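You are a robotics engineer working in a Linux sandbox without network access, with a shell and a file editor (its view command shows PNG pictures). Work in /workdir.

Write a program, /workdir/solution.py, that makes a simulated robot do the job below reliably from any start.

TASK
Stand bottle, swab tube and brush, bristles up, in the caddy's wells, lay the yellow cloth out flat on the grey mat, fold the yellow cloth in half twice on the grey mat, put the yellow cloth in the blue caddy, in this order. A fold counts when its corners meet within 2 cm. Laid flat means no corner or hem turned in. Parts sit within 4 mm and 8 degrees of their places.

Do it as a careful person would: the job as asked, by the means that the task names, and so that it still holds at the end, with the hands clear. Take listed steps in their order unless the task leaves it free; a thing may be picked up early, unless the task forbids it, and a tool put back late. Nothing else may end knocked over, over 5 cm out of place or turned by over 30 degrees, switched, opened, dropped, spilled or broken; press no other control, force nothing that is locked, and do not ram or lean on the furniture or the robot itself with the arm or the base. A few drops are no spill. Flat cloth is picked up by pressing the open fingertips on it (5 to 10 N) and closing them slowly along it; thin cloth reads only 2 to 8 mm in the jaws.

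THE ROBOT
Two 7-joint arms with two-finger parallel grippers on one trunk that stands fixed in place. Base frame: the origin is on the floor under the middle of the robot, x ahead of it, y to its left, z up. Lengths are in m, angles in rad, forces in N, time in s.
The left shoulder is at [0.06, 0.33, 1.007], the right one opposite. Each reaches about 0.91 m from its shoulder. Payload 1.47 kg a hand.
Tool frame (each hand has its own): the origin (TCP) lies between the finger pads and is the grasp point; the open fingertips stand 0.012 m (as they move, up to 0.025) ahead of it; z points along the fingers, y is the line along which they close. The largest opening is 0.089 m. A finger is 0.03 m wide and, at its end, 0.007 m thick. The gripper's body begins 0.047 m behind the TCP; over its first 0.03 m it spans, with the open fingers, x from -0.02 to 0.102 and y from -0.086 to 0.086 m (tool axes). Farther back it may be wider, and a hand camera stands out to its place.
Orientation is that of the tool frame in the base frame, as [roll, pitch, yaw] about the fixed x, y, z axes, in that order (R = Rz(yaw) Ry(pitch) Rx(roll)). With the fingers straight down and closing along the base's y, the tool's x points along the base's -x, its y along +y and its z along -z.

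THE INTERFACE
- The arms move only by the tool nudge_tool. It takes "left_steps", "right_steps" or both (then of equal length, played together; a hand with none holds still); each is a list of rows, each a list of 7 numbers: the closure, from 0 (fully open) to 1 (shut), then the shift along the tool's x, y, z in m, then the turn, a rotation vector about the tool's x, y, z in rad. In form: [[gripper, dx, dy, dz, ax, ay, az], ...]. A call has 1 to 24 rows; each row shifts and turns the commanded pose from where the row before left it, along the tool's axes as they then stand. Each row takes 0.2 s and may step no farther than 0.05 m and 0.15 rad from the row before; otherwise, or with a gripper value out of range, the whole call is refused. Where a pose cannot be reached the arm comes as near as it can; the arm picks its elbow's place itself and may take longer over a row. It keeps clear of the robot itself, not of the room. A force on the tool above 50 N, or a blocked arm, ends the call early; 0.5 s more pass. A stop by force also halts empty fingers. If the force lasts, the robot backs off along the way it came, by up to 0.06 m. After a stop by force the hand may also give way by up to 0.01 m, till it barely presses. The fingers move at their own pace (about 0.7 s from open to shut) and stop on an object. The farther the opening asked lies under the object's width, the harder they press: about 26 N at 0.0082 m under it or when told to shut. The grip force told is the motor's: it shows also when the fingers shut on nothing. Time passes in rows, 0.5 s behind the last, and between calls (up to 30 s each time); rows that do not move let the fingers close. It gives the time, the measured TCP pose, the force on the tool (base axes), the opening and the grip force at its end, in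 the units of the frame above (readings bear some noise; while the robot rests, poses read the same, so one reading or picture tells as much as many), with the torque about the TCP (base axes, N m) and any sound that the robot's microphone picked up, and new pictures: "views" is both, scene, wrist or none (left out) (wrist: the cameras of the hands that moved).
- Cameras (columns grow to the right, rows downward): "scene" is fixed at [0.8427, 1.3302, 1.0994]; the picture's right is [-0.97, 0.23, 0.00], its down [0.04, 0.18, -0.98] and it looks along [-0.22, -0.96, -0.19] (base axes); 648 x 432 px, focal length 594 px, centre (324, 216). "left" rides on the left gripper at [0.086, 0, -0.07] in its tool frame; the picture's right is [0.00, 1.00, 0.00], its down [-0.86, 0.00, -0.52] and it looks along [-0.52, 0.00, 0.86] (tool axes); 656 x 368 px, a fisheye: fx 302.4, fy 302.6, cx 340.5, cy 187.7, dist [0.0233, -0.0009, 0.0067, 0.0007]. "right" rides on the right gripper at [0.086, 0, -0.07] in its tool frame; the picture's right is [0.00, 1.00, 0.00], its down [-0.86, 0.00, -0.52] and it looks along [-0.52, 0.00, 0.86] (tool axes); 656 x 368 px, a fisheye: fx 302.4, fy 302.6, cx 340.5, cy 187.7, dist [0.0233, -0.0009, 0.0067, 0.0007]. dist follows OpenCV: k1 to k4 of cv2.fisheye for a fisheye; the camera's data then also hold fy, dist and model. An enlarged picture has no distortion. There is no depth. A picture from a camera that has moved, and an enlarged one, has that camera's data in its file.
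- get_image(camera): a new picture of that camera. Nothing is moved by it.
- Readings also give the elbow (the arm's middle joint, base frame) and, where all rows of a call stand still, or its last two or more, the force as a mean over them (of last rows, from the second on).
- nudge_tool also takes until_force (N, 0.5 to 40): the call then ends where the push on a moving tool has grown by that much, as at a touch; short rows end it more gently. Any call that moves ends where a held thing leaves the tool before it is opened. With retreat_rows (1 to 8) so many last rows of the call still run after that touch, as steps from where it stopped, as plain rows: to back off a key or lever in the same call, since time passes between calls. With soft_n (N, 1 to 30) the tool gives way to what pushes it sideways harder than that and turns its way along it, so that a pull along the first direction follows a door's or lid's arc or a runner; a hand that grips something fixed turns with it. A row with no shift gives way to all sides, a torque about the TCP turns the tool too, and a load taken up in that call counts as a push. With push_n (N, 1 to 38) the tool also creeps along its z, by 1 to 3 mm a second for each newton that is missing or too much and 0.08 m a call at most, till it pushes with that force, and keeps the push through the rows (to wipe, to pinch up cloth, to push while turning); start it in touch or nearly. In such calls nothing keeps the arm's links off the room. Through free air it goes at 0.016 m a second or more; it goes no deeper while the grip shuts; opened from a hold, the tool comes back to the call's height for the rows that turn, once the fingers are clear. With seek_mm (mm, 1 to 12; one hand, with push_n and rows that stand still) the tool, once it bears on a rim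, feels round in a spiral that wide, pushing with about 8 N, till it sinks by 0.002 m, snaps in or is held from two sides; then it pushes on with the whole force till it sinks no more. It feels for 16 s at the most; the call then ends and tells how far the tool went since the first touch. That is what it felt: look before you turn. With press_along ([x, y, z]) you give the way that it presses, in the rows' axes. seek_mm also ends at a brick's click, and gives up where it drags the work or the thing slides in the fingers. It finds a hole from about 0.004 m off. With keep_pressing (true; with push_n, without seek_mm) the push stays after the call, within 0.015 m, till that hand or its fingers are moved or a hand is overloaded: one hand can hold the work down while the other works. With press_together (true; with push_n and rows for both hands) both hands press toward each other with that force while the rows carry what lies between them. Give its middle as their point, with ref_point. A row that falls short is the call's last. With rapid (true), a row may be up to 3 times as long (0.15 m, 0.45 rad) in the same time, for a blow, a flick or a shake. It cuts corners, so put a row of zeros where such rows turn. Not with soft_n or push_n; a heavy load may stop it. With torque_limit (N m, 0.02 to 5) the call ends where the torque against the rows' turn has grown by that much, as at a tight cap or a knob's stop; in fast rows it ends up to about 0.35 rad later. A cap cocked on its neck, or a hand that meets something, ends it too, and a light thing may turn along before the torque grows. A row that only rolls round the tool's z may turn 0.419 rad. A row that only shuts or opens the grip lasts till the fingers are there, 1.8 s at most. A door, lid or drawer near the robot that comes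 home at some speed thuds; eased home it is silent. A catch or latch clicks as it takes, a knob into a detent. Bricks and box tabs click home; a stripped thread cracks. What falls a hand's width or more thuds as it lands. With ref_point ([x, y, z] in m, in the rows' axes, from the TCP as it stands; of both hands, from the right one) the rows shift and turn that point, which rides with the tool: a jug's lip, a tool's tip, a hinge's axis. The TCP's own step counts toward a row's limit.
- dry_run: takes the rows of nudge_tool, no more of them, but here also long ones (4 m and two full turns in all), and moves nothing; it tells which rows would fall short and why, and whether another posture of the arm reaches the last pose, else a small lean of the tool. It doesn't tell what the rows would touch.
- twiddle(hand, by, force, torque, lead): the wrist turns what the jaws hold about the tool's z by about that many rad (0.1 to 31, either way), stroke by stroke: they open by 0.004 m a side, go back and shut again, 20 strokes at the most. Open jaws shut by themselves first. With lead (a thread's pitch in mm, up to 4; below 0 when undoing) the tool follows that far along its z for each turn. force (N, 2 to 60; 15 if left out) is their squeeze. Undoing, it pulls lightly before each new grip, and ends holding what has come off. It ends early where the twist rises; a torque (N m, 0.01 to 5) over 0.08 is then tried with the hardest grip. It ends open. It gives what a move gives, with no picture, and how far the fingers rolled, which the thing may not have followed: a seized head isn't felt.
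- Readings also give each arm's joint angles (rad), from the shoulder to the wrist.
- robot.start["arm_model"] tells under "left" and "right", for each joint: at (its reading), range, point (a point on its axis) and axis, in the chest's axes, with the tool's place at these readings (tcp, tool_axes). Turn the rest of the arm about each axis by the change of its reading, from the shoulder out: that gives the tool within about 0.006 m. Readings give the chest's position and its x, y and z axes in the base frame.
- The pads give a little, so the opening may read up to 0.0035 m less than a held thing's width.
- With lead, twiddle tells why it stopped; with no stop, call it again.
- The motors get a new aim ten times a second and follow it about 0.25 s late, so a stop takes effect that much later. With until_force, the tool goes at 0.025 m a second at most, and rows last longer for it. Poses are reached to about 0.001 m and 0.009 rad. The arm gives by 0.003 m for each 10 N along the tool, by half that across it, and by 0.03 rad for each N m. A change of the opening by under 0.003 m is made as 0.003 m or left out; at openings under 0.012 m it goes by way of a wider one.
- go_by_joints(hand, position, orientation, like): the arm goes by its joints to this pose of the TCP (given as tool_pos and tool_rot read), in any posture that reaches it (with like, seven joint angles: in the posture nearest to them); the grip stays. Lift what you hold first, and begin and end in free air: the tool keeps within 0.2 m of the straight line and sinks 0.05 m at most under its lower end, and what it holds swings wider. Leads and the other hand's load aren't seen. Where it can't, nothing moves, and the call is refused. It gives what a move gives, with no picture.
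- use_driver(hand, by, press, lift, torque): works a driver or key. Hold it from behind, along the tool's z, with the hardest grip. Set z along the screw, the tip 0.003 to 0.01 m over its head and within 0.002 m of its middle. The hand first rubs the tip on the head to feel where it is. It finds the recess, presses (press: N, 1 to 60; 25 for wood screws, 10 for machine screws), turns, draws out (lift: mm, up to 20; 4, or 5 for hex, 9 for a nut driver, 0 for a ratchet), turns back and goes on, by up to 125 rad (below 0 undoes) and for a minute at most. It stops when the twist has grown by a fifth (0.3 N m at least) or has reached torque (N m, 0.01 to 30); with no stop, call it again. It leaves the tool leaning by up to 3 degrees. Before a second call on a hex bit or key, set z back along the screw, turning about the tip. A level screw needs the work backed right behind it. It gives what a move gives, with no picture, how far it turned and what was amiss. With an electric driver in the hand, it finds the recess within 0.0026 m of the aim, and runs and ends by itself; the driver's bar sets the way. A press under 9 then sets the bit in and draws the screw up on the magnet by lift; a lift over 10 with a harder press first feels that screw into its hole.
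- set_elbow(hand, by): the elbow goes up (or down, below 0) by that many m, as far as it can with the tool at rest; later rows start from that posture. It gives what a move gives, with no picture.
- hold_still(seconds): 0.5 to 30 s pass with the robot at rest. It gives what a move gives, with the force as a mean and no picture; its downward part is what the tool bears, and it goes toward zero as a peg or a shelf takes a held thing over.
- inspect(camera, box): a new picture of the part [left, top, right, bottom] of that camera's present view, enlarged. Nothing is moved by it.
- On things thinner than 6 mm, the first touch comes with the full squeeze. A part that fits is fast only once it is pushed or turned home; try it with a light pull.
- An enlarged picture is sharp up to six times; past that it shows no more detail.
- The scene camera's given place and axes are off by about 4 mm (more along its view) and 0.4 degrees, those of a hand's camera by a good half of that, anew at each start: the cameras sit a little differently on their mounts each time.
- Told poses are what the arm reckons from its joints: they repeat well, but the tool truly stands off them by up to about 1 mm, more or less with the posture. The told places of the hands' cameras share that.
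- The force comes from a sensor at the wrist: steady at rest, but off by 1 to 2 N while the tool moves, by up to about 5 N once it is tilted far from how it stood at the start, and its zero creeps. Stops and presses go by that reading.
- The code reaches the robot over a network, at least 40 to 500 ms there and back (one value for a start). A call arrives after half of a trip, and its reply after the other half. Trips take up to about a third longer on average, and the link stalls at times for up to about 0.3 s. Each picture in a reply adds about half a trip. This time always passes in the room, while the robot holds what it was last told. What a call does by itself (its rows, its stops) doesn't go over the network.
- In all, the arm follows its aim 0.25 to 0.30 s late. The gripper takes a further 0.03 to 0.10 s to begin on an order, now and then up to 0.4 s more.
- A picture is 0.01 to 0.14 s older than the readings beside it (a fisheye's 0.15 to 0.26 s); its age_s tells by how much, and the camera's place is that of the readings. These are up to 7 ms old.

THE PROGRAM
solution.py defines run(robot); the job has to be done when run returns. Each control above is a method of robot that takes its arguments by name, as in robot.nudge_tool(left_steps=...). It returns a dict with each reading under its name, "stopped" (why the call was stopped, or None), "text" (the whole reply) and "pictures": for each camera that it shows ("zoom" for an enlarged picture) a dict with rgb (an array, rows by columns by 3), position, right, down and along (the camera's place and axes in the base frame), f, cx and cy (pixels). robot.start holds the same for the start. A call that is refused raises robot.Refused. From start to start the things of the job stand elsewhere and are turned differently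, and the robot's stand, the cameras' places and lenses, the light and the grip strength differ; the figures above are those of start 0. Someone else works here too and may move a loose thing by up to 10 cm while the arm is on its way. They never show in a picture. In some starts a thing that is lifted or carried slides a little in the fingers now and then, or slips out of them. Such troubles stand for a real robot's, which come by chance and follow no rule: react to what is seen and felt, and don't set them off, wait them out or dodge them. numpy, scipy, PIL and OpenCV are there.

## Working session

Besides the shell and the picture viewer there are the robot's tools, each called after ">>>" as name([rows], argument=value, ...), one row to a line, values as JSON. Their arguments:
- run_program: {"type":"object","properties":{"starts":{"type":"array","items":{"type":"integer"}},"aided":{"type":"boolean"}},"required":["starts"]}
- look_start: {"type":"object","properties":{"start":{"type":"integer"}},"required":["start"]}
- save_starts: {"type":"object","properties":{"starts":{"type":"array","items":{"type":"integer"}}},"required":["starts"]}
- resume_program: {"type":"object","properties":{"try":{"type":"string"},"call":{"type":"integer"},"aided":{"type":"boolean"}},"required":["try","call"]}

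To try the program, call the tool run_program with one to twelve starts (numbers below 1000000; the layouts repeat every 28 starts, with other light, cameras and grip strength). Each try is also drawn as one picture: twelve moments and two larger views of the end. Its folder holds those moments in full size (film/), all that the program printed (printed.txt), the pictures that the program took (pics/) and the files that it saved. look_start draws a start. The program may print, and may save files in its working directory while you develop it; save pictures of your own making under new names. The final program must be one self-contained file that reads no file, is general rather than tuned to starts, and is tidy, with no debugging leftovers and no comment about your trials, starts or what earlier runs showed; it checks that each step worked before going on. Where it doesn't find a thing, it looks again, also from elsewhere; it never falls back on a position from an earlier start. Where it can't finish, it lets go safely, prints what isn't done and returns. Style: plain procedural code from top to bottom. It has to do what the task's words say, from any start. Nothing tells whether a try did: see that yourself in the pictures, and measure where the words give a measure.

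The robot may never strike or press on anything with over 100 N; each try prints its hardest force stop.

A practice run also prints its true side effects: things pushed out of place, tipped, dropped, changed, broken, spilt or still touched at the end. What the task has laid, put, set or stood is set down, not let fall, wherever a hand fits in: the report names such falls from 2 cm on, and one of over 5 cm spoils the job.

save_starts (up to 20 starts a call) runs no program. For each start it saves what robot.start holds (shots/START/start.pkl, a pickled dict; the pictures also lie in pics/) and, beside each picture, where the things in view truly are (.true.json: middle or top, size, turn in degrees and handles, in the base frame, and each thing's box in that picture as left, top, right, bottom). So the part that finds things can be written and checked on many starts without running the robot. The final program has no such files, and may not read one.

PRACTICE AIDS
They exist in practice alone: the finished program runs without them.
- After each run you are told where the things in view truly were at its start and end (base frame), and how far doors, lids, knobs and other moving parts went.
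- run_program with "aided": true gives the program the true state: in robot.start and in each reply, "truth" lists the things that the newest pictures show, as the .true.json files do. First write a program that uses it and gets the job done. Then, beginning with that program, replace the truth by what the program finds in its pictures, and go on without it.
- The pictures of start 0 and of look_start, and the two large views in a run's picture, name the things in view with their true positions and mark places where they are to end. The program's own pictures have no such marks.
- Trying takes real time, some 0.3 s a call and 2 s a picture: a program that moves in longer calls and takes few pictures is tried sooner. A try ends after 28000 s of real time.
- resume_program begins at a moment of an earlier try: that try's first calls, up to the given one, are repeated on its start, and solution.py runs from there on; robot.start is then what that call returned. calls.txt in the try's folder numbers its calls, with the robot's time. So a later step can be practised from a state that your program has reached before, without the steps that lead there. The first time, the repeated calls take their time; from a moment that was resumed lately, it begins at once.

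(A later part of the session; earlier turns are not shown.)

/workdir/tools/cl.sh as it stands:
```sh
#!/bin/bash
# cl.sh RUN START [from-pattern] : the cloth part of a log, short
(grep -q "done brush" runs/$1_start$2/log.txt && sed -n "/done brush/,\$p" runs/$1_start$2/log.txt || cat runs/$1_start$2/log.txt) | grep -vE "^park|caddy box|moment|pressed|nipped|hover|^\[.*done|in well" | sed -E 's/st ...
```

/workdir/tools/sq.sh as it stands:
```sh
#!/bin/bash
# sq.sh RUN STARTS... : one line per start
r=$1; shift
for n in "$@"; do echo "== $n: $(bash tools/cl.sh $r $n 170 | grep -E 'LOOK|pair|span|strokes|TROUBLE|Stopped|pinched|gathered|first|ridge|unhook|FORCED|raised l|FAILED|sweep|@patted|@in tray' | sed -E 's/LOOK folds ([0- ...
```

>>> run_program(starts=[173,174,175,176,177,178,179,180,181,182,183,184], aided=true)

```text
start 173: the program ran to its end; ended at 535 s after 216 calls; force stops 0; side effects: none; picture: runs/092_start173/film.png
truly, at the start (base frame, m): flux cleaner bottle middle [0.588, 0.319, 0.79], turned -92.0 degrees; swab tube middle [0.53, 0.367, 0.784], turned 91.0 degrees; flux brush middle [0.529, 0.479, 0.747], turned 174.0 degrees; yellow cloth middle [0.767, 0.403, 0.759], its own corners [[0.784, 0.443, 0.741], [0.841, 0.381, 0.757], [0.837, 0.345, 0.767], [0.653, 0.42, 0.741]], 29% lying open; grey mat top [0.71, 0.08, 0.742], turned -90.0 degrees; blue caddy top [0.647, -0.24, 0.744], turned -90.0 degrees
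truly, at the end (base frame, m): flux cleaner bottle middle [0.588, 0.319, 0.79], turned -92.0 degrees; swab tube middle [0.53, 0.367, 0.784], turned 91.0 degrees; flux brush middle [0.529, 0.479, 0.747], turned 174.0 degrees; yellow cloth middle [0.647, 0.21, 0.747], its own corners [[0.719, 0.287, 0.745], [0.722, 0.255, 0.755], [0.722, 0.252, 0.761], [0.713, 0.281, 0.743]], 27% lying open; grey mat top [0.71, 0.08, 0.742], turned -90.0 degrees; blue caddy top [0.647, -0.24, 0.744], turned -90.0 degrees; blue caddy middle [0.675, -0.24, 0.76], turned -90.0 degrees

start 174: the program ran to its end; ended at 528 s after 204 calls; force stops 0; side effects: none; picture: runs/092_start174/film.png
truly, at the start (base frame, m): flux cleaner bottle middle [0.6, 0.321, 0.79], turned -101.0 degrees; swab tube middle [0.674, 0.505, 0.784], turned -75.0 degrees; flux brush middle [0.53, 0.484, 0.747], turned -177.0 degrees; yellow cloth middle [0.791, 0.406, 0.759], its own corners [[0.809, 0.438, 0.741], [0.877, 0.341, 0.745], [0.849, 0.335, 0.763], [0.659, 0.466, 0.741]], 32% lying open; grey mat top [0.71, 0.08, 0.742], turned -90.0 degrees; blue caddy top [0.647, -0.24, 0.744], turned -90.0 degrees; blue caddy middle [0.675, -0.24, 0.76], turned -90.0 degrees
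truly, at the end (base frame, m): flux cleaner bottle middle [0.6, 0.321, 0.79], turned -101.0 degrees; swab tube middle [0.693, 0.548, 0.753], turned 7.0 degrees; flux brush middle [0.53, 0.484, 0.747], turned -177.0 degrees; yellow cloth middle [0.717, 0.194, 0.75], its own corners [[0.744, 0.148, 0.743], [0.762, 0.332, 0.741], [0.763, 0.33, 0.743], [0.76, 0.119, 0.743]], 38% lying open; grey mat top [0.71, 0.08, 0.742], turned -90.0 degrees; blue caddy top [0.647, -0.24, 0.744], turned -90.0 degrees; blue caddy middle [0.675, -0.24, 0.76], turned -90.0 degrees

start 175: the program ran to its end; ended at 531 s after 223 calls; force stops 0; side effects: none; picture: runs/092_start175/film.png
truly, at the start (base frame, m): flux cleaner bottle middle [0.537, 0.303, 0.79], turned -100.0 degrees; swab tube middle [0.56, 0.393, 0.784], turned -103.0 degrees; flux brush middle [0.549, 0.502, 0.747], turned 166.0 degrees; yellow cloth middle [0.773, 0.41, 0.759], its own corners [[0.795, 0.468, 0.741], [0.843, 0.36, 0.741], [0.84, 0.365, 0.768], [0.649, 0.47, 0.741]], 27% lying open; grey mat top [0.71, 0.08, 0.742], turned -90.0 degrees; blue caddy top [0.647, -0.24, 0.744], turned -90.0 degrees
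truly, at the end (base frame, m): flux cleaner bottle middle [0.537, 0.303, 0.79], turned -100.0 degrees; swab tube middle [0.56, 0.393, 0.784], turned -103.0 degrees; flux brush middle [0.549, 0.502, 0.747], turned 166.0 degrees; yellow cloth middle [0.745, 0.151, 0.754], its own corners [[0.791, -0.011, 0.745], [0.639, 0.117, 0.743], [0.776, 0.218, 0.761], [0.719, 0.229, 0.743]], 36% lying open; grey mat top [0.71, 0.08, 0.742], turned -90.0 degrees; blue caddy top [0.647, -0.24, 0.744], turned -90.0 degrees; blue caddy middle [0.675, -0.24, 0.76], turned -90.0 degrees

start 176: the program ran to its end; ended at 407 s after 197 calls; force stops 0; side effects: none; picture: runs/092_start176/film.png
truly, at the start (base frame, m): flux cleaner bottle middle [0.679, 0.583, 0.79], turned -114.0 degrees; swab tube middle [0.56, 0.33, 0.784], turned -42.0 degrees; flux brush middle [0.547, 0.489, 0.747], turned -162.0 degrees; yellow cloth middle [0.743, 0.467, 0.757], its own corners [[0.761, 0.498, 0.741], [0.82, 0.436, 0.741], [0.807, 0.422, 0.772], [0.604, 0.513, 0.741]], 30% lying open; grey mat top [0.71, 0.13, 0.742], turned -90.0 degrees; blue caddy top [0.647, -0.19, 0.744], turned -90.0 degrees
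truly, at the end (base frame, m): flux cleaner bottle middle [0.633, 0.62, 0.76], turned -128.0 degrees; swab tube middle [0.559, 0.329, 0.784], turned -42.0 degrees; flux brush middle [0.547, 0.489, 0.747], turned -162.0 degrees; yellow cloth middle [0.635, -0.199, 0.749], its own corners [[0.69, -0.104, 0.756], [0.686, -0.127, 0.753], [0.689, -0.133, 0.758], [0.691, -0.107, 0.747]], 28% lying open; grey mat top [0.71, 0.13, 0.742], turned -90.0 degrees; blue caddy top [0.647, -0.19, 0.744], turned -90.0 degrees; blue caddy middle [0.675, -0.19, 0.76], turned -90.0 degrees

start 177: the program ran to its end; ended at 474 s after 213 calls; force stops 0; side effects: none; picture: runs/092_start177/film.png
truly, at the start (base frame, m): flux cleaner bottle middle [0.569, 0.391, 0.79], turned -27.0 degrees; swab tube middle [0.647, 0.572, 0.784], turned 139.0 degrees; flux brush middle [0.547, 0.562, 0.747], turned 166.0 degrees; yellow cloth middle [0.757, 0.437, 0.757], its own corners [[0.787, 0.457, 0.741], [0.84, 0.391, 0.741], [0.821, 0.367, 0.744], [0.612, 0.475, 0.741]], 32% lying open; grey mat top [0.71, 0.13, 0.742], turned -90.0 degrees; blue caddy top [0.647, -0.19, 0.744], turned -90.0 degrees
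truly, at the end (base frame, m): flux cleaner bottle middle [0.569, 0.391, 0.79], turned -27.0 degrees; swab tube middle [0.647, 0.572, 0.784], turned 139.0 degrees; flux brush middle [0.546, 0.563, 0.747], turned 159.0 degrees; yellow cloth middle [0.691, 0.135, 0.743], its own corners [[0.533, 0.274, 0.744], [0.826, 0.287, 0.749], [0.85, -0.005, 0.743], [0.554, -0.016, 0.747]], 100% lying open; grey mat top [0.71, 0.13, 0.742], turned -90.0 degrees; blue caddy middle [0.675, -0.19, 0.76], turned -90.0 degrees

start 178: the program ran to its end; ended at 658 s after 288 calls; force stops 0; side effects: kit cloth is still touched; picture: runs/092_start178/film.png
truly, at the start (base frame, m): flux cleaner bottle middle [0.585, 0.326, 0.79], turned -139.0 degrees; swab tube middle [0.52, 0.325, 0.784], turned -142.0 degrees; flux brush middle [0.531, 0.466, 0.747], turned -180.0 degrees; yellow cloth middle [0.758, 0.416, 0.758], its own corners [[0.783, 0.445, 0.743], [0.829, 0.37, 0.741], [0.82, 0.353, 0.776], [0.625, 0.468, 0.741]], 31% lying open; grey mat top [0.71, 0.08, 0.742], turned -90.0 degrees; blue caddy top [0.647, -0.24, 0.744], turned -90.0 degrees; blue caddy middle [0.675, -0.24, 0.76], turned -90.0 degrees
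truly, at the end (base frame, m): flux cleaner bottle middle [0.585, 0.326, 0.79], turned -139.0 degrees; swab tube middle [0.52, 0.325, 0.784], turned -142.0 degrees; flux brush middle [0.531, 0.466, 0.747], turned -180.0 degrees; yellow cloth middle [0.736, 0.13, 0.759], its own corners [[0.688, -0.037, 0.743], [0.629, 0.238, 0.755], [0.707, 0.215, 0.743], [0.8, 0.017, 0.753]], 51% lying open; grey mat top [0.71, 0.08, 0.742], turned -90.0 degrees; blue caddy top [0.647, -0.24, 0.744], turned -90.0 degrees; blue caddy middle [0.675, -0.24, 0.76], turned -90.0 degrees

start 179: the program ran to its end; ended at 532 s after 231 calls; force stops 0; side effects: none; picture: runs/092_start179/film.png
truly, at the start (base frame, m): flux cleaner bottle middle [0.548, 0.312, 0.79], turned 16.0 degrees; swab tube middle [0.701, 0.574, 0.784], turned -40.0 degrees; flux brush middle [0.544, 0.473, 0.747], turned 171.0 degrees; yellow cloth middle [0.774, 0.381, 0.759], its own corners [[0.803, 0.418, 0.741], [0.856, 0.328, 0.741], [0.83, 0.313, 0.746], [0.647, 0.42, 0.741]], 29% lying open; grey mat top [0.71, 0.08, 0.742], turned -90.0 degrees; blue caddy top [0.647, -0.24, 0.744], turned -90.0 degrees; blue caddy middle [0.675, -0.24, 0.76], turned -90.0 degrees
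truly, at the end (base frame, m): flux cleaner bottle middle [0.548, 0.312, 0.79], turned 16.0 degrees; swab tube middle [0.701, 0.574, 0.784], turned -40.0 degrees; flux brush middle [0.544, 0.473, 0.747], turned 171.0 degrees; yellow cloth middle [0.704, 0.068, 0.744], its own corners [[0.554, -0.063, 0.749], [0.829, -0.074, 0.757], [0.857, 0.205, 0.743], [0.574, 0.218, 0.76]], 98% lying open; grey mat top [0.71, 0.08, 0.742], turned -90.0 degrees; blue caddy top [0.647, -0.24, 0.744], turned -90.0 degrees; blue caddy middle [0.675, -0.24, 0.76], turned -90.0 degrees

start 180: the program ran to its end; ended at 339 s after 154 calls; force stops 0; side effects: none; picture: runs/092_start180/film.png
truly, at the start (base frame, m): flux cleaner bottle middle [0.53, 0.317, 0.79], turned 17.0 degrees; swab tube middle [0.594, 0.556, 0.784], turned 33.0 degrees; flux brush middle [0.556, 0.453, 0.747], turned 169.0 degrees; yellow cloth middle [0.773, 0.393, 0.757], its own corners [[0.794, 0.423, 0.741], [0.851, 0.365, 0.741], [0.825, 0.318, 0.752], [0.646, 0.465, 0.741]], 31% lying open; grey mat top [0.71, 0.08, 0.742], turned -90.0 degrees; blue caddy top [0.647, -0.24, 0.744], turned -90.0 degrees
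truly, at the end (base frame, m): flux cleaner bottle middle [0.53, 0.317, 0.79], turned 17.0 degrees; swab tube middle [0.581, 0.596, 0.753], turned 18.0 degrees; flux brush middle [0.556, 0.453, 0.747], turned 169.0 degrees; yellow cloth middle [0.638, -0.249, 0.754], its own corners [[0.706, -0.171, 0.749], [0.701, -0.183, 0.751], [0.698, -0.185, 0.753], [0.706, -0.178, 0.745]], 24% lying open; grey mat top [0.71, 0.08, 0.742], turned -90.0 degrees; blue caddy top [0.647, -0.24, 0.744], turned -90.0 degrees; blue caddy middle [0.675, -0.24, 0.76], turned -90.0 degrees

start 181: the program ran to its end; ended at 310 s after 144 calls; force stops 0; side effects: none; picture: runs/092_start181/film.png
truly, at the start (base frame, m): flux cleaner bottle middle [0.569, 0.348, 0.79], turned -158.0 degrees; swab tube middle [0.678, 0.542, 0.784], turned 126.0 degrees; flux brush middle [0.57, 0.518, 0.747], turned -179.0 degrees; yellow cloth middle [0.772, 0.382, 0.758], its own corners [[0.809, 0.399, 0.741], [0.841, 0.312, 0.741], [0.821, 0.309, 0.755], [0.645, 0.448, 0.741]], 31% lying open; grey mat top [0.71, 0.08, 0.742], turned -90.0 degrees; blue caddy top [0.647, -0.24, 0.744], turned -90.0 degrees; blue caddy middle [0.675, -0.24, 0.76], turned -90.0 degrees
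truly, at the end (base frame, m): flux cleaner bottle middle [0.569, 0.348, 0.79], turned -158.0 degrees; swab tube middle [0.678, 0.542, 0.784], turned 126.0 degrees; flux brush middle [0.565, 0.52, 0.747], turned 175.0 degrees; yellow cloth middle [0.64, -0.249, 0.749], its own corners [[0.698, -0.168, 0.757], [0.7, -0.181, 0.764], [0.704, -0.186, 0.76], [0.702, -0.166, 0.751]], 26% lying open; grey mat top [0.71, 0.08, 0.742], turned -90.0 degrees; blue caddy top [0.647, -0.24, 0.744], turned -90.0 degrees; blue caddy middle [0.675, -0.24, 0.76], turned -90.0 degrees

start 182: the program ran to its end; ended at 471 s after 203 calls; force stops 0; side effects: none; picture: runs/092_start182/film.png
truly, at the start (base frame, m): flux cleaner bottle middle [0.519, 0.319, 0.79], turned 158.0 degrees; swab tube middle [0.658, 0.567, 0.784], turned -93.0 degrees; flux brush middle [0.543, 0.458, 0.747], turned -168.0 degrees; yellow cloth middle [0.798, 0.386, 0.759], its own corners [[0.826, 0.408, 0.741], [0.85, 0.289, 0.741], [0.862, 0.322, 0.741], [0.657, 0.437, 0.741]], 33% lying open; grey mat top [0.71, 0.08, 0.742], turned -90.0 degrees; blue caddy top [0.647, -0.24, 0.744], turned -90.0 degrees
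truly, at the end (base frame, m): flux cleaner bottle middle [0.519, 0.319, 0.79], turned 158.0 degrees; swab tube middle [0.658, 0.567, 0.784], turned -93.0 degrees; yellow cloth middle [0.693, 0.067, 0.744], its own corners [[0.836, 0.215, 0.749], [0.841, -0.073, 0.743], [0.546, -0.079, 0.743], [0.573, 0.179, 0.743]], 97% lying open; grey mat top [0.71, 0.08, 0.742], turned -90.0 degrees; blue caddy top [0.647, -0.24, 0.744], turned -90.0 degrees; blue caddy middle [0.675, -0.24, 0.76], turned -90.0 degrees

start 183: the program ran to its end; ended at 591 s after 244 calls; force stops 0; side effects: none; picture: runs/092_start183/film.png
truly, at the start (base frame, m): flux cleaner bottle middle [0.559, 0.315, 0.79], turned -172.0 degrees; swab tube middle [0.637, 0.544, 0.784], turned -3.0 degrees; flux brush middle [0.547, 0.441, 0.747], turned 171.0 degrees; yellow cloth middle [0.788, 0.373, 0.755], its own corners [[0.828, 0.393, 0.741], [0.864, 0.334, 0.758], [0.84, 0.307, 0.767], [0.66, 0.429, 0.741]], 30% lying open; grey mat top [0.71, 0.08, 0.742], turned -90.0 degrees; blue caddy top [0.647, -0.24, 0.744], turned -90.0 degrees; blue caddy middle [0.675, -0.24, 0.76], turned -90.0 degrees
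truly, at the end (base frame, m): flux cleaner bottle middle [0.559, 0.315, 0.79], turned -172.0 degrees; swab tube middle [0.637, 0.544, 0.784], turned -3.0 degrees; flux brush middle [0.547, 0.441, 0.747], turned 171.0 degrees; yellow cloth middle [0.755, 0.091, 0.747], its own corners [[0.696, 0.284, 0.741], [0.575, 0.014, 0.747], [0.845, -0.074, 0.745], [0.857, 0.142, 0.746]], 79% lying open; grey mat top [0.71, 0.08, 0.742], turned -90.0 degrees; blue caddy top [0.647, -0.24, 0.744], turned -90.0 degrees; blue caddy middle [0.675, -0.24, 0.76], turned -90.0 degrees

start 184: the program ran to its end; ended at 538 s after 245 calls; force stops 0; side effects: none; picture: runs/092_start184/film.png
truly, at the start (base frame, m): flux cleaner bottle middle [0.545, 0.336, 0.79], turned -172.0 degrees; swab tube middle [0.537, 0.407, 0.784], turned -26.0 degrees; flux brush middle [0.556, 0.541, 0.747], turned 168.0 degrees; yellow cloth middle [0.804, 0.421, 0.758], its own corners [[0.835, 0.461, 0.741], [0.889, 0.349, 0.741], [0.857, 0.342, 0.757], [0.671, 0.48, 0.741]], 34% lying open; grey mat top [0.71, 0.13, 0.742], turned -90.0 degrees; blue caddy top [0.647, -0.19, 0.744], turned -90.0 degrees; blue caddy middle [0.675, -0.19, 0.76], turned -90.0 degrees
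truly, at the end (base frame, m): flux cleaner bottle middle [0.539, 0.344, 0.79], turned -171.0 degrees; swab tube middle [0.537, 0.407, 0.784], turned -26.0 degrees; flux brush middle [0.556, 0.541, 0.747], turned 168.0 degrees; yellow cloth middle [0.71, 0.249, 0.75], its own corners [[0.723, 0.126, 0.743], [0.698, 0.332, 0.742], [0.778, 0.398, 0.743], [0.74, 0.128, 0.747]], 38% lying open; grey mat top [0.71, 0.13, 0.742], turned -90.0 degrees; blue caddy top [0.647, -0.19, 0.744], turned -90.0 degrees; blue caddy middle [0.675, -0.19, 0.76], turned -90.0 degrees
```

```bash
cd /workdir; for s in 173 174 175 176 178 179 180 181 183 184; do echo "=== $s"; bash tools/cl.sh 092 $s 200 | awk '/LOOK folds 2/{on=1} /gathered/{if(on){print; on=0}} on||/@[0-9]*o /{ if (/@[0-9]*o /) last=$0; else if (/LOOK folds 2/) printf "\n%s", last; else if (/PULL| hem/) printf " %s", $0 }' | sed -E 's/\{.*\} *hem/hem/; s/ dark / /; s/ scatter / /' | cut -c1-170; echo; done; bash tools/sq.sh 092 174 175 177 178 179 182 183 184
```

```text
=== 173

 @12o [[707,224,13],[711,192,12],[710,185,20],[709,218,11]] hem 0.044 0.067 0.004
 @13o [[708,226,11],[712,193,10],[712,185,14],[710,220,10]] hem 0.037 0.072 0.000 PULL 0.033 0 6 .001
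 @14o [[701,246,5],[711,214,18],[711,212,23],[703,240,5]] hem 0.039 0.061 0.001 PULL 0.033 -0.03 6 .001
 @15o [[711,262,7],[718,228,15],[718,225,20],[715,254,7]] hem 0.035 0.046 0.001 PULL 0.031 0 3.5 0.002

=== 174

 @10o [[713,225,14],[708,195,11],[705,173,21],[712,221,4]] hem 0.046 0.062 0.003
 @11o [[714,226,12],[709,196,9],[703,182,14],[713,222,3]] hem 0.041 0.036 0.002 PULL 0.037 -0.03 6 .001
 @12o [[716,239,8],[714,209,12],[711,202,16],[716,233,3]] hem 0.035 0.046 0.004
 @13o [[720,238,12],[716,209,9],[714,202,13],[720,233,3]] hem 0.032 0.056 0.001 PULL 0.028 0 3.5 0.002
 @14o [[722,252,7],[719,222,13],[718,217,17],[720,246,3]] hem 0.036 0.042 0.002 PULL 0.032 0.02 6 0.003
 @15o [[723,260,4],[721,240,33],[720,235,33],[716,250,12]] hem 0.026 0.060 0.001 gathered left [.692 .217] w 0.004 c2:10

=== 175

=== 176

 @12o [[716,271,12],[709,240,21],[709,217,28],[716,268,4]] hem 0.042 0.056 0.006
 @13o [[716,271,12],[714,241,14],[714,230,18],[717,267,3]] hem 0.034 0.049 0.003 PULL 0.03 0.02 6 0.003
 @14o [[716,271,13],[714,256,11],[713,253,18],[717,267,3]] hem 0.018 0.032 0.001 PULL 0.014 0 10 0.001
 @15o [[718,275,13],[716,261,11],[716,258,17],[719,271,3]] hem 0.017 0.022 0.001
 @16o [[690,-104,16],[686,-127,13],[689,-133,18],[691,-107,7]] hem 0.028 0.036 0.002

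=== 178

 @08o [[713,219,12],[710,192,10],[705,182,12],[710,216,9]] hem 0.037 0.100 0.002
 @09o [[714,220,12],[714,192,7],[710,183,10],[712,215,8]] hem 0.032 0.030 0.001 PULL 0.028 0 6 .001
 @10o [[715,234,12],[715,207,7],[712,202,10],[713,227,8]] hem 0.027 0.038 0.001 PULL 0.023 -0.03 6 .001
 @11o [[720,242,12],[719,215,7],[716,211,10],[718,235,8]] hem 0.027 0.035 0.001 PULL 0.023 0 3.5 0.002
 @12o [[723,259,10],[721,232,7],[718,228,10],[718,252,8]] hem 0.027 0.048 0.001 PULL 0.023 0.02 6 0.003
 @13o [[725,277,6],[723,249,7],[720,246,10],[723,270,5]] hem 0.025 0.040 0.000 gathered left [.688 .242] w .003 c1:21

=== 179

=== 180

 @08o [[711,221,10],[711,210,11],[703,202,18],[709,219,3]] hem 0.024 0.109 0.001
 @09o [[713,226,8],[712,211,9],[711,207,11],[711,221,3]] hem 0.016 0.068 0.001 PULL 0.011 0 3.5 0.002
 @10o [[714,228,8],[713,213,10],[712,211,13],[711,223,3]] hem 0.014 0.048 0.001
 @11o [[706,-171,9],[701,-183,11],[698,-185,13],[706,-178,5]] hem 0.013 0.052 0.002

=== 181

 @08o [[715,225,11],[714,198,26],[709,195,21],[713,223,3]] hem 0.016 0.088 0.003
 @09o [[714,226,9],[717,216,16],[717,210,14],[714,223,3]] hem 0.010 0.052 0.001
 @10o [[698,-168,17],[700,-181,24],[704,-186,20],[702,-166,11]] hem 0.013 0.036 0.001

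=== 183

=== 184

 @13o [[716,274,9],[705,239,10],[702,229,19],[713,271,3]] hem 0.056 0.092 0.002
 @14o [[717,275,8],[709,240,7],[706,233,12],[714,271,3]] hem 0.044 0.061 0.001 PULL 0.04 -0.03 6 .001
 @15o [[723,284,8],[715,256,8],[713,254,13],[719,280,3]] hem 0.031 0.029 0.004
 @16o [[725,287,9],[716,260,7],[716,256,12],[722,284,3]] hem 0.031 0.050 0.001 PULL 0.027 0 3.5 0.002
 @17o [[726,288,9],[713,280,9],[716,279,11],[723,284,3]] hem 0.029 0.044 0.012 gathered left [.688 .251] w .002 c2:23

== 174: A0.306|first 2.8 1 c3:4|A0.305|first 2.8 1 c3:5|l.033w.002|r.033w.002|span 0.257|A0.966|S|A0.975|F1|A1.497|F2 .005 .004|A2.279|A2.278|A2.258|A2.275|A2.258|A2.228|Gl|TROUBLE dev limit|
== 175: A0.260|first 3.0 1 c3:3|l.033w.002|Gr|r.033w.001|span 0.255|LOST|A0.394|first 3.1 1 c0:33|l.033w.002|Gr|r.033w.002|span 0.256|A0.788|first 4.1 1 c2:86|l.033w.003|Gr|Gr|Gr|A0.476|Gl|Gr|Gr|TROUBLE dev limit|
== 177: A0.318|first 3.4 1 c3:4|l.033w.003|Gr|r.033w.001|span 0.259|A0.964|S|A0.984|U|A0.983|S|A0.991|F1|A1.497|FORCED|Gl|Gr|r.033w.002|span 0.241|A0.928|S|A0.964|U|A0.973|S|TROUBLE dev limit|
== 178: A0.308|first 3.1 1 c3:3|l.033w.002|r.033w.002|span 0.260|A0.963|S|A0.982|F1|A1.495|F2 .007 .005|A2.275|A2.276|A2.271|A2.272|A2.265|A2.267|Gl|Gl|Gl|Gl|A0.467|first 2.2 1 c1:127|l.033w.002|Gr|Gr|Gr|TROUBLE dev limit|
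== 179: A0.283|first 3.6 1 c2:75|l.033w.002|Gr|Gr|Gr|r.033w.002|span 0.234|A0.815|first 3.1 1 c2:22|l.033w.002|Gr|Gr|A0.449|first 3.5 1 c3:6|l.033w.002|Gr|Gr|Gr|r.033w.002|span 0.257|A0.960|S|TROUBLE dev limit|
== 182: A0.308|first 3.1 1 c3:2|l.033w.002|r.033w.001|span 0.259|A01.002|S|A01.012|F1|A1.508|FORCED|Gl|Gr|Gr|A0.452|first 4.8 1 c3:29|l.033w.002|r.033w.002|span 0.226|A0.920|S|A0.949|U|TROUBLE dev limit|
== 183: A0.293|first 2.8 1 c3:9|l.033w.002|Gr|Gr|Gr|r.033w.001|span 0.239|A0.981|S|A0.999|U|A01.010|S|A01.012|F1|A1.513|F2 .004 .003|LOST|LOST|A1.286|Gl|r.033w.002|span 0.259|A0.324|first 1.7 -1 c3:106|l.033w.001|r.033w.002|span 0.257|TROUBLE dev limit|
== 184: A0.339|first 3.2 1 c3:2|l.033w.002|Gr|r.033w.002|span 0.259|A0.962|S|A0.981|U|A0.984|S|A0.991|F1|A1.497|F2 .006 .004|A2.281|A2.281|A2.269|A2.277|A2.256|Gl|Gl|TROUBLE dev limit|
```

```bash
cd /workdir && bash tools/cl.sh 092 183 330 | grep -A12 -m1 "@raised" ; bash tools/cl.sh 092 175 300 | grep -B3 -A4 -m1 "FAILED"; bash tools/cl.sh 092 178 120 | grep -E "gathered left"; bash tools/cl.sh 092 179 120 | head -8
```

```text
 @raised [[710,222,18],[707,-32,14],[700,-24,11],[694,208,8]] {03: 23, 12: 11}
[411.1] raised l p=[ .669 -.025 .772] w=.004| r p=[ .576 -.026 .777] w=.003
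 joints [-1.299, -1.449, 2.005, 1.946, 2.426, 0.18, -0.782]
[417.1] DRAW FAILED l p=[.671 .133 .844] w=.004| r p=[.578 .115 .852] w=.003
 [([-0.258, 0.737, 0.49, 1.581, 0.496, 0.862, -0.211], ([.671, .166, .781])), ([-2.04, -1.429, 2.88, 0.44, 2.306, -1.096, -1.89], ([.578, .152, .787]))] [time: 417.1, right hand out of reach, approached as far as the arm can: row 5 (row 5: the arm is stretched; short by 0.007 m and 0.017 rad), "left joints allow a turn about the
[418.2] DRAW FAILED l p=[.670 .135 .840] w=.004| r p=[.578 .115 .850] w=.003
 [([-0.262, 0.74, 0.489, 1.587, 0.497, 0.857, -0.218], ([.671, .164, .782])), ([-2.049, -1.389, 2.979, 0.524, 2.183, -1.091, -1.826], ([.578, .151, .788]))] [time: 418.2, right hand out of reach, approached as far as the arm can: row 1 (row 1: joint 3 at its end (1 is at the shoulder); short by 0.006 m and 0.0 rad), "left joints
 @down [[711,222,18],[708,117,91],[701,119,83],[694,208,8]] {03: 24, 12: 11}
[418.2] down l p=[.670 .135 .840] w=.004| r p=[.578 .115 .850] w=.003
 @13o [[711,221,18],[708,181,24],[706,167,22],[694,208,8]] {01: 41, 02: 54, 03: 24, 12: 14, 13: 34, 23: 45}
LOOK folds 1 area 0.286 t=441
 folded? [ .005 -.129] 0.978
 441 s: the fold is not good enough; spreading the cloth anew
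 @05p [[743,-3,3],[747,-29,3],[535,55,4],[751,238,20]] {01: 26}
 pinched right 0.033 .001
 span 0.255 pull -0.10
[114.7] DRAW FAILED stop=stopped in row 17 (right hand): the held thing left the tool; the comm | l p=[.802 .204 .985] w=.002| r p=[ .801 -.054 .984] w=.000
 [([0.059, 0.787, 0.201, 0.981, -0.171, 1.019, 1.025], ([0.578 , .201, .784])), ([0.354, 0.853, 0.002, 0.925, 0.0, 0.867, 1.138], ([ 0.578 , -.049, .784]))] [time: 114.7, "left joints allow a turn about the tools z of: [4.363, -2.269]", "right joints allow a turn about the tools z of: [2.094, -4.538
 @laid [[848,266,3],[887,-11,3],[772,63,5],[812,203,221]] 
 @06o [[625,84,3],[878,21,3],[704,60,3],[667,226,3]] 
LOOK folds 0 area 0.394 t=135
 gathered left [.688 .242] w .003 c1:21
 gathered left [.747 0.281 ] w 0.0 c1:61
 gathered left [.755 .292] w 0.0 c1:51
 gathered left [0.759 .292] w 0.0 c1:49
11 {t0: 1798268348.6356502, limit: 520, force: 0, ways: [(-0.03, 6, .001), (0, 3.5, 0.002), (0.02, 6, 0.003), (0, 10, 0.
 @01o [[803,418,1],[856,328,1],[830,313,6],[647,420,1]] {12: 30}
LOOK folds 0 area 0.283 t=14
 14 s: spreading the cloth
 tips [(([.759, .288]), 3.6, c2:75)]
 first [.759 .288] 3.6 1 c2:75
 @02p [[803,418,1],[856,328,1],[830,313,6],[647,420,1]] {12: 30}
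 pinched left 0.033 .002
```

```bash
cd /workdir && ls src && wc -l src/*.py && grep -n "^def \|^[A-Z_]* = " src/cloth_move.py src/main.py
```

```text
base.py
bench.py
c1.py
c10.py
c11.py
c12.py
c13.py
c14.py
c15.py
c16.py
c17.py
c18.py
c19.py
c2.py
c20.py
c21.py
c22.py
c23.py
c24.py
c25.py
c26.py
c27.py
c28.py
c29.py
c3.py
c30.py
c31.py
c32.py
c4.py
c5.py
c6.py
c7.py
c8.py
c9.py
cdev.py
cloth_move.py
cloth_see.py
d1.py
d2.py
dev.py
e1.py
e2.py
e3.py
e4.py
e5.py
e6.py
e7.py
e8.py
items.py
main.py
old_cloth_move.py
old_cloth_move10.py
old_cloth_move11.py
old_cloth_move12.py
old_cloth_move13.py
old_cloth_move2.py
old_cloth_move3.py
old_cloth_move4.py
old_cloth_move5.py
old_cloth_move6.py
old_cloth_move7.py
old_cloth_move8.py
old_cloth_move9.py
old_cloth_see11.py
old_cloth_see13.py
   334 src/base.py
   186 src/bench.py
    44 src/c1.py
    48 src/c10.py
    29 src/c11.py
    47 src/c12.py
    32 src/c13.py
    41 src/c14.py
    40 src/c15.py
    51 src/c16.py
    17 src/c17.py
    26 src/c18.py
    21 src/c19.py
    42 src/c2.py
    21 src/c20.py
    20 src/c21.py
    14 src/c22.py
    25 src/c23.py
    21 src/c24.py
    17 src/c25.py
    11 src/c26.py
    24 src/c27.py
    29 src/c28.py
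    58 src/c29.py
    23 src/c3.py
    13 src/c30.py
    38 src/c31.py
    14 src/c32.py
    21 src/c4.py
    23 src/c5.py
    33 src/c6.py
    18 src/c7.py
    19 src/c8.py
    16 src/c9.py
    57 src/cdev.py
   674 src/cloth_move.py
   176 src/cloth_see.py
    29 src/d1.py
    36 src/d2.py
    34 src/dev.py
    26 src/e1.py
    24 src/e2.py
    16 src/e3.py
    17 src/e4.py
    12 src/e5.py
     9 src/e6.py
    24 src/e7.py
    13 src/e8.py
   486 src/items.py
    37 src/main.py
   130 src/old_cloth_move.py
   574 src/old_cloth_move10.py
   577 src/old_cloth_move11.py
   539 src/old_cloth_move12.py
   567 src/old_cloth_move13.py
   397 src/old_cloth_move2.py
   413 src/old_cloth_move3.py
   432 src/old_cloth_move4.py
   434 src/old_cloth_move5.py
   480 src/old_cloth_move6.py
   534 src/old_cloth_move7.py
   510 src/old_cloth_move8.py
   539 src/old_cloth_move9.py
   183 src/old_cloth_see11.py
   160 src/old_cloth_see13.py
  9555 total
src/cloth_move.py:3:OFF = 0.005  # how far beyond the cloth's edge the outer finger comes down
src/cloth_move.py:4:DEPTH = 0.033  # how far inside that edge the inner finger does
src/cloth_move.py:5:ONE_LAYER = 0.0027  # the jaws read less than this on a ridge of a single layer
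src/cloth_move.py:8:def holds_cloth(hand):
src/cloth_move.py:12:def fingertips(hand):
src/cloth_move.py:17:def heading_of(hand):
src/cloth_move.py:21:def touch_pose(hand, xy, heading, opening, roll=np.eye(3), least=0.0):
src/cloth_move.py:33:def stroke_pose(hand, xy, way, opening, roll=np.eye(3)):
src/cloth_move.py:39:def step_roll(edge, gap):
src/cloth_move.py:44:def pinch_pose(hand, edge, side, depth=DEPTH):
src/cloth_move.py:50:def glide(by, to, rows, **options):
src/cloth_move.py:57:def touch_down(hand, p, R):
src/cloth_move.py:63:def downward(hands, force):
src/cloth_move.py:68:def lift(hands):
src/cloth_move.py:72:def hover(hand, p, R):
src/cloth_move.py:82:def rows_through(gaps, poses):
src/cloth_move.py:88:def nip(grips, edge, opening):
src/cloth_move.py:106:def pinch(hand, edge, side, depths):
src/cloth_move.py:134:def release(hands, aside=0.018):
src/cloth_move.py:141:def tip_pose(xy, height, R):
src/cloth_move.py:146:def hold_pose(hand, xy, height, heading, tilt=0.0, roll=np.eye(3)):
src/cloth_move.py:156:def draw(steps, step=0.022, rest=0):
src/cloth_move.py:170:def put_down():
src/cloth_move.py:189:def gather(hand, xy, heading, opening):
src/cloth_move.py:204:def trail():
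src/cloth_move.py:215:def abreast(xy, height, span, turn, headings):
src/cloth_move.py:221:def hoist(xy, height, turn, headings):
src/cloth_move.py:231:def lay_out(away):
src/cloth_move.py:258:def open_out(view, reach):
src/cloth_move.py:277:def next_corner(view):
src/cloth_move.py:290:def tease_out(tip, side):
src/cloth_move.py:305:def take_top_layer(view):
src/cloth_move.py:317:def take_first(view, lays):
src/cloth_move.py:328:def spread_by_one(view, folds, lays):
src/cloth_move.py:344:def one_hem(view, a, b):
src/cloth_move.py:351:def spread_by_two(view):
src/cloth_move.py:370:def slide(strokes):
src/cloth_move.py:390:def smooth(square, corners, inset):
src/cloth_move.py:413:def unhook(square, xy):
src/cloth_move.py:428:def pat(hand, xy, way, height):
src/cloth_move.py:443:def tidy(view, square, corners, count):
src/cloth_move.py:460:PATIENCE = 1000  # after so many seconds with the cloth, it is not laid out anew
src/cloth_move.py:461:FAR_HOLD = 0.055  # how far from the loose hems the far hand holds the end for the second fold
src/cloth_move.py:462:BEND = 0.014  # how much of the cloth's length that fold and the grip take up
src/cloth_move.py:465:def fold_lengthwise(square):
src/cloth_move.py:498:def lower_and_release():
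src/cloth_move.py:504:def fold_across(view, depth):
src/cloth_move.py:551:def lies_in_tray(view):
src/cloth_move.py:556:def stow(view):
src/cloth_move.py:591:def hold_and_stroke(start, way, gaps, rises, force=6):
src/cloth_move.py:610:def iron(start, way):
src/cloth_move.py:615:def draw_upper_half(view, by):
src/cloth_move.py:622:def flatten_end(view, whole):
src/cloth_move.py:633:def put_cloth_away():
src/main.py:3:def let_go_of_all():
src/main.py:14:def run(robot):
```

```bash
cd /workdir && cat src/main.py
```

```text
# ---------------------------------------------------------------- the job

def let_go_of_all():
    """Set down whatever a hand still holds and take both hands clear."""
    for hand in HANDS:
        if GRIP[hand] == 1 and width(hand) > 0.01:
            set_down(hand, "bottle")
    if "wells" in WORLD:
        put_down()
    for hand in HANDS:
        park(hand)


def run(robot):
    RIG.update(robot=robot, left=np.zeros(7), right=np.zeros(7))
    NOW.update(robot.start)
    GRIP.update(left=0.0, right=0.0)
    WORLD.update(table=0.74, table_doubt=0.01, done=[], things={}, heap=np.zeros((0, 4)))
    dev_setup(robot)  # DEV
    try:
        get_ready()
        for name in ITEMS:
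            put_away(name)
            show('done ' + name)  # DEV
        put_cloth_away()
        WORLD["done"].append("yellow cloth")
        find_wells_again()
        for name in ITEMS:
            if not in_well(name):
                WORLD["done"].remove(name)
                put_away(name)
    except (Trouble, ValueError, robot.Refused) as trouble:
        report(f"stopped, because {trouble}")
    let_go_of_all()
    left_over = [name for name in [*ITEMS, "yellow cloth"] if name not in WORLD["done"]]
    print("Not put away: " + ", ".join(left_over) if left_over else "All is in the caddy.")
    dev_end()  # DEV
```

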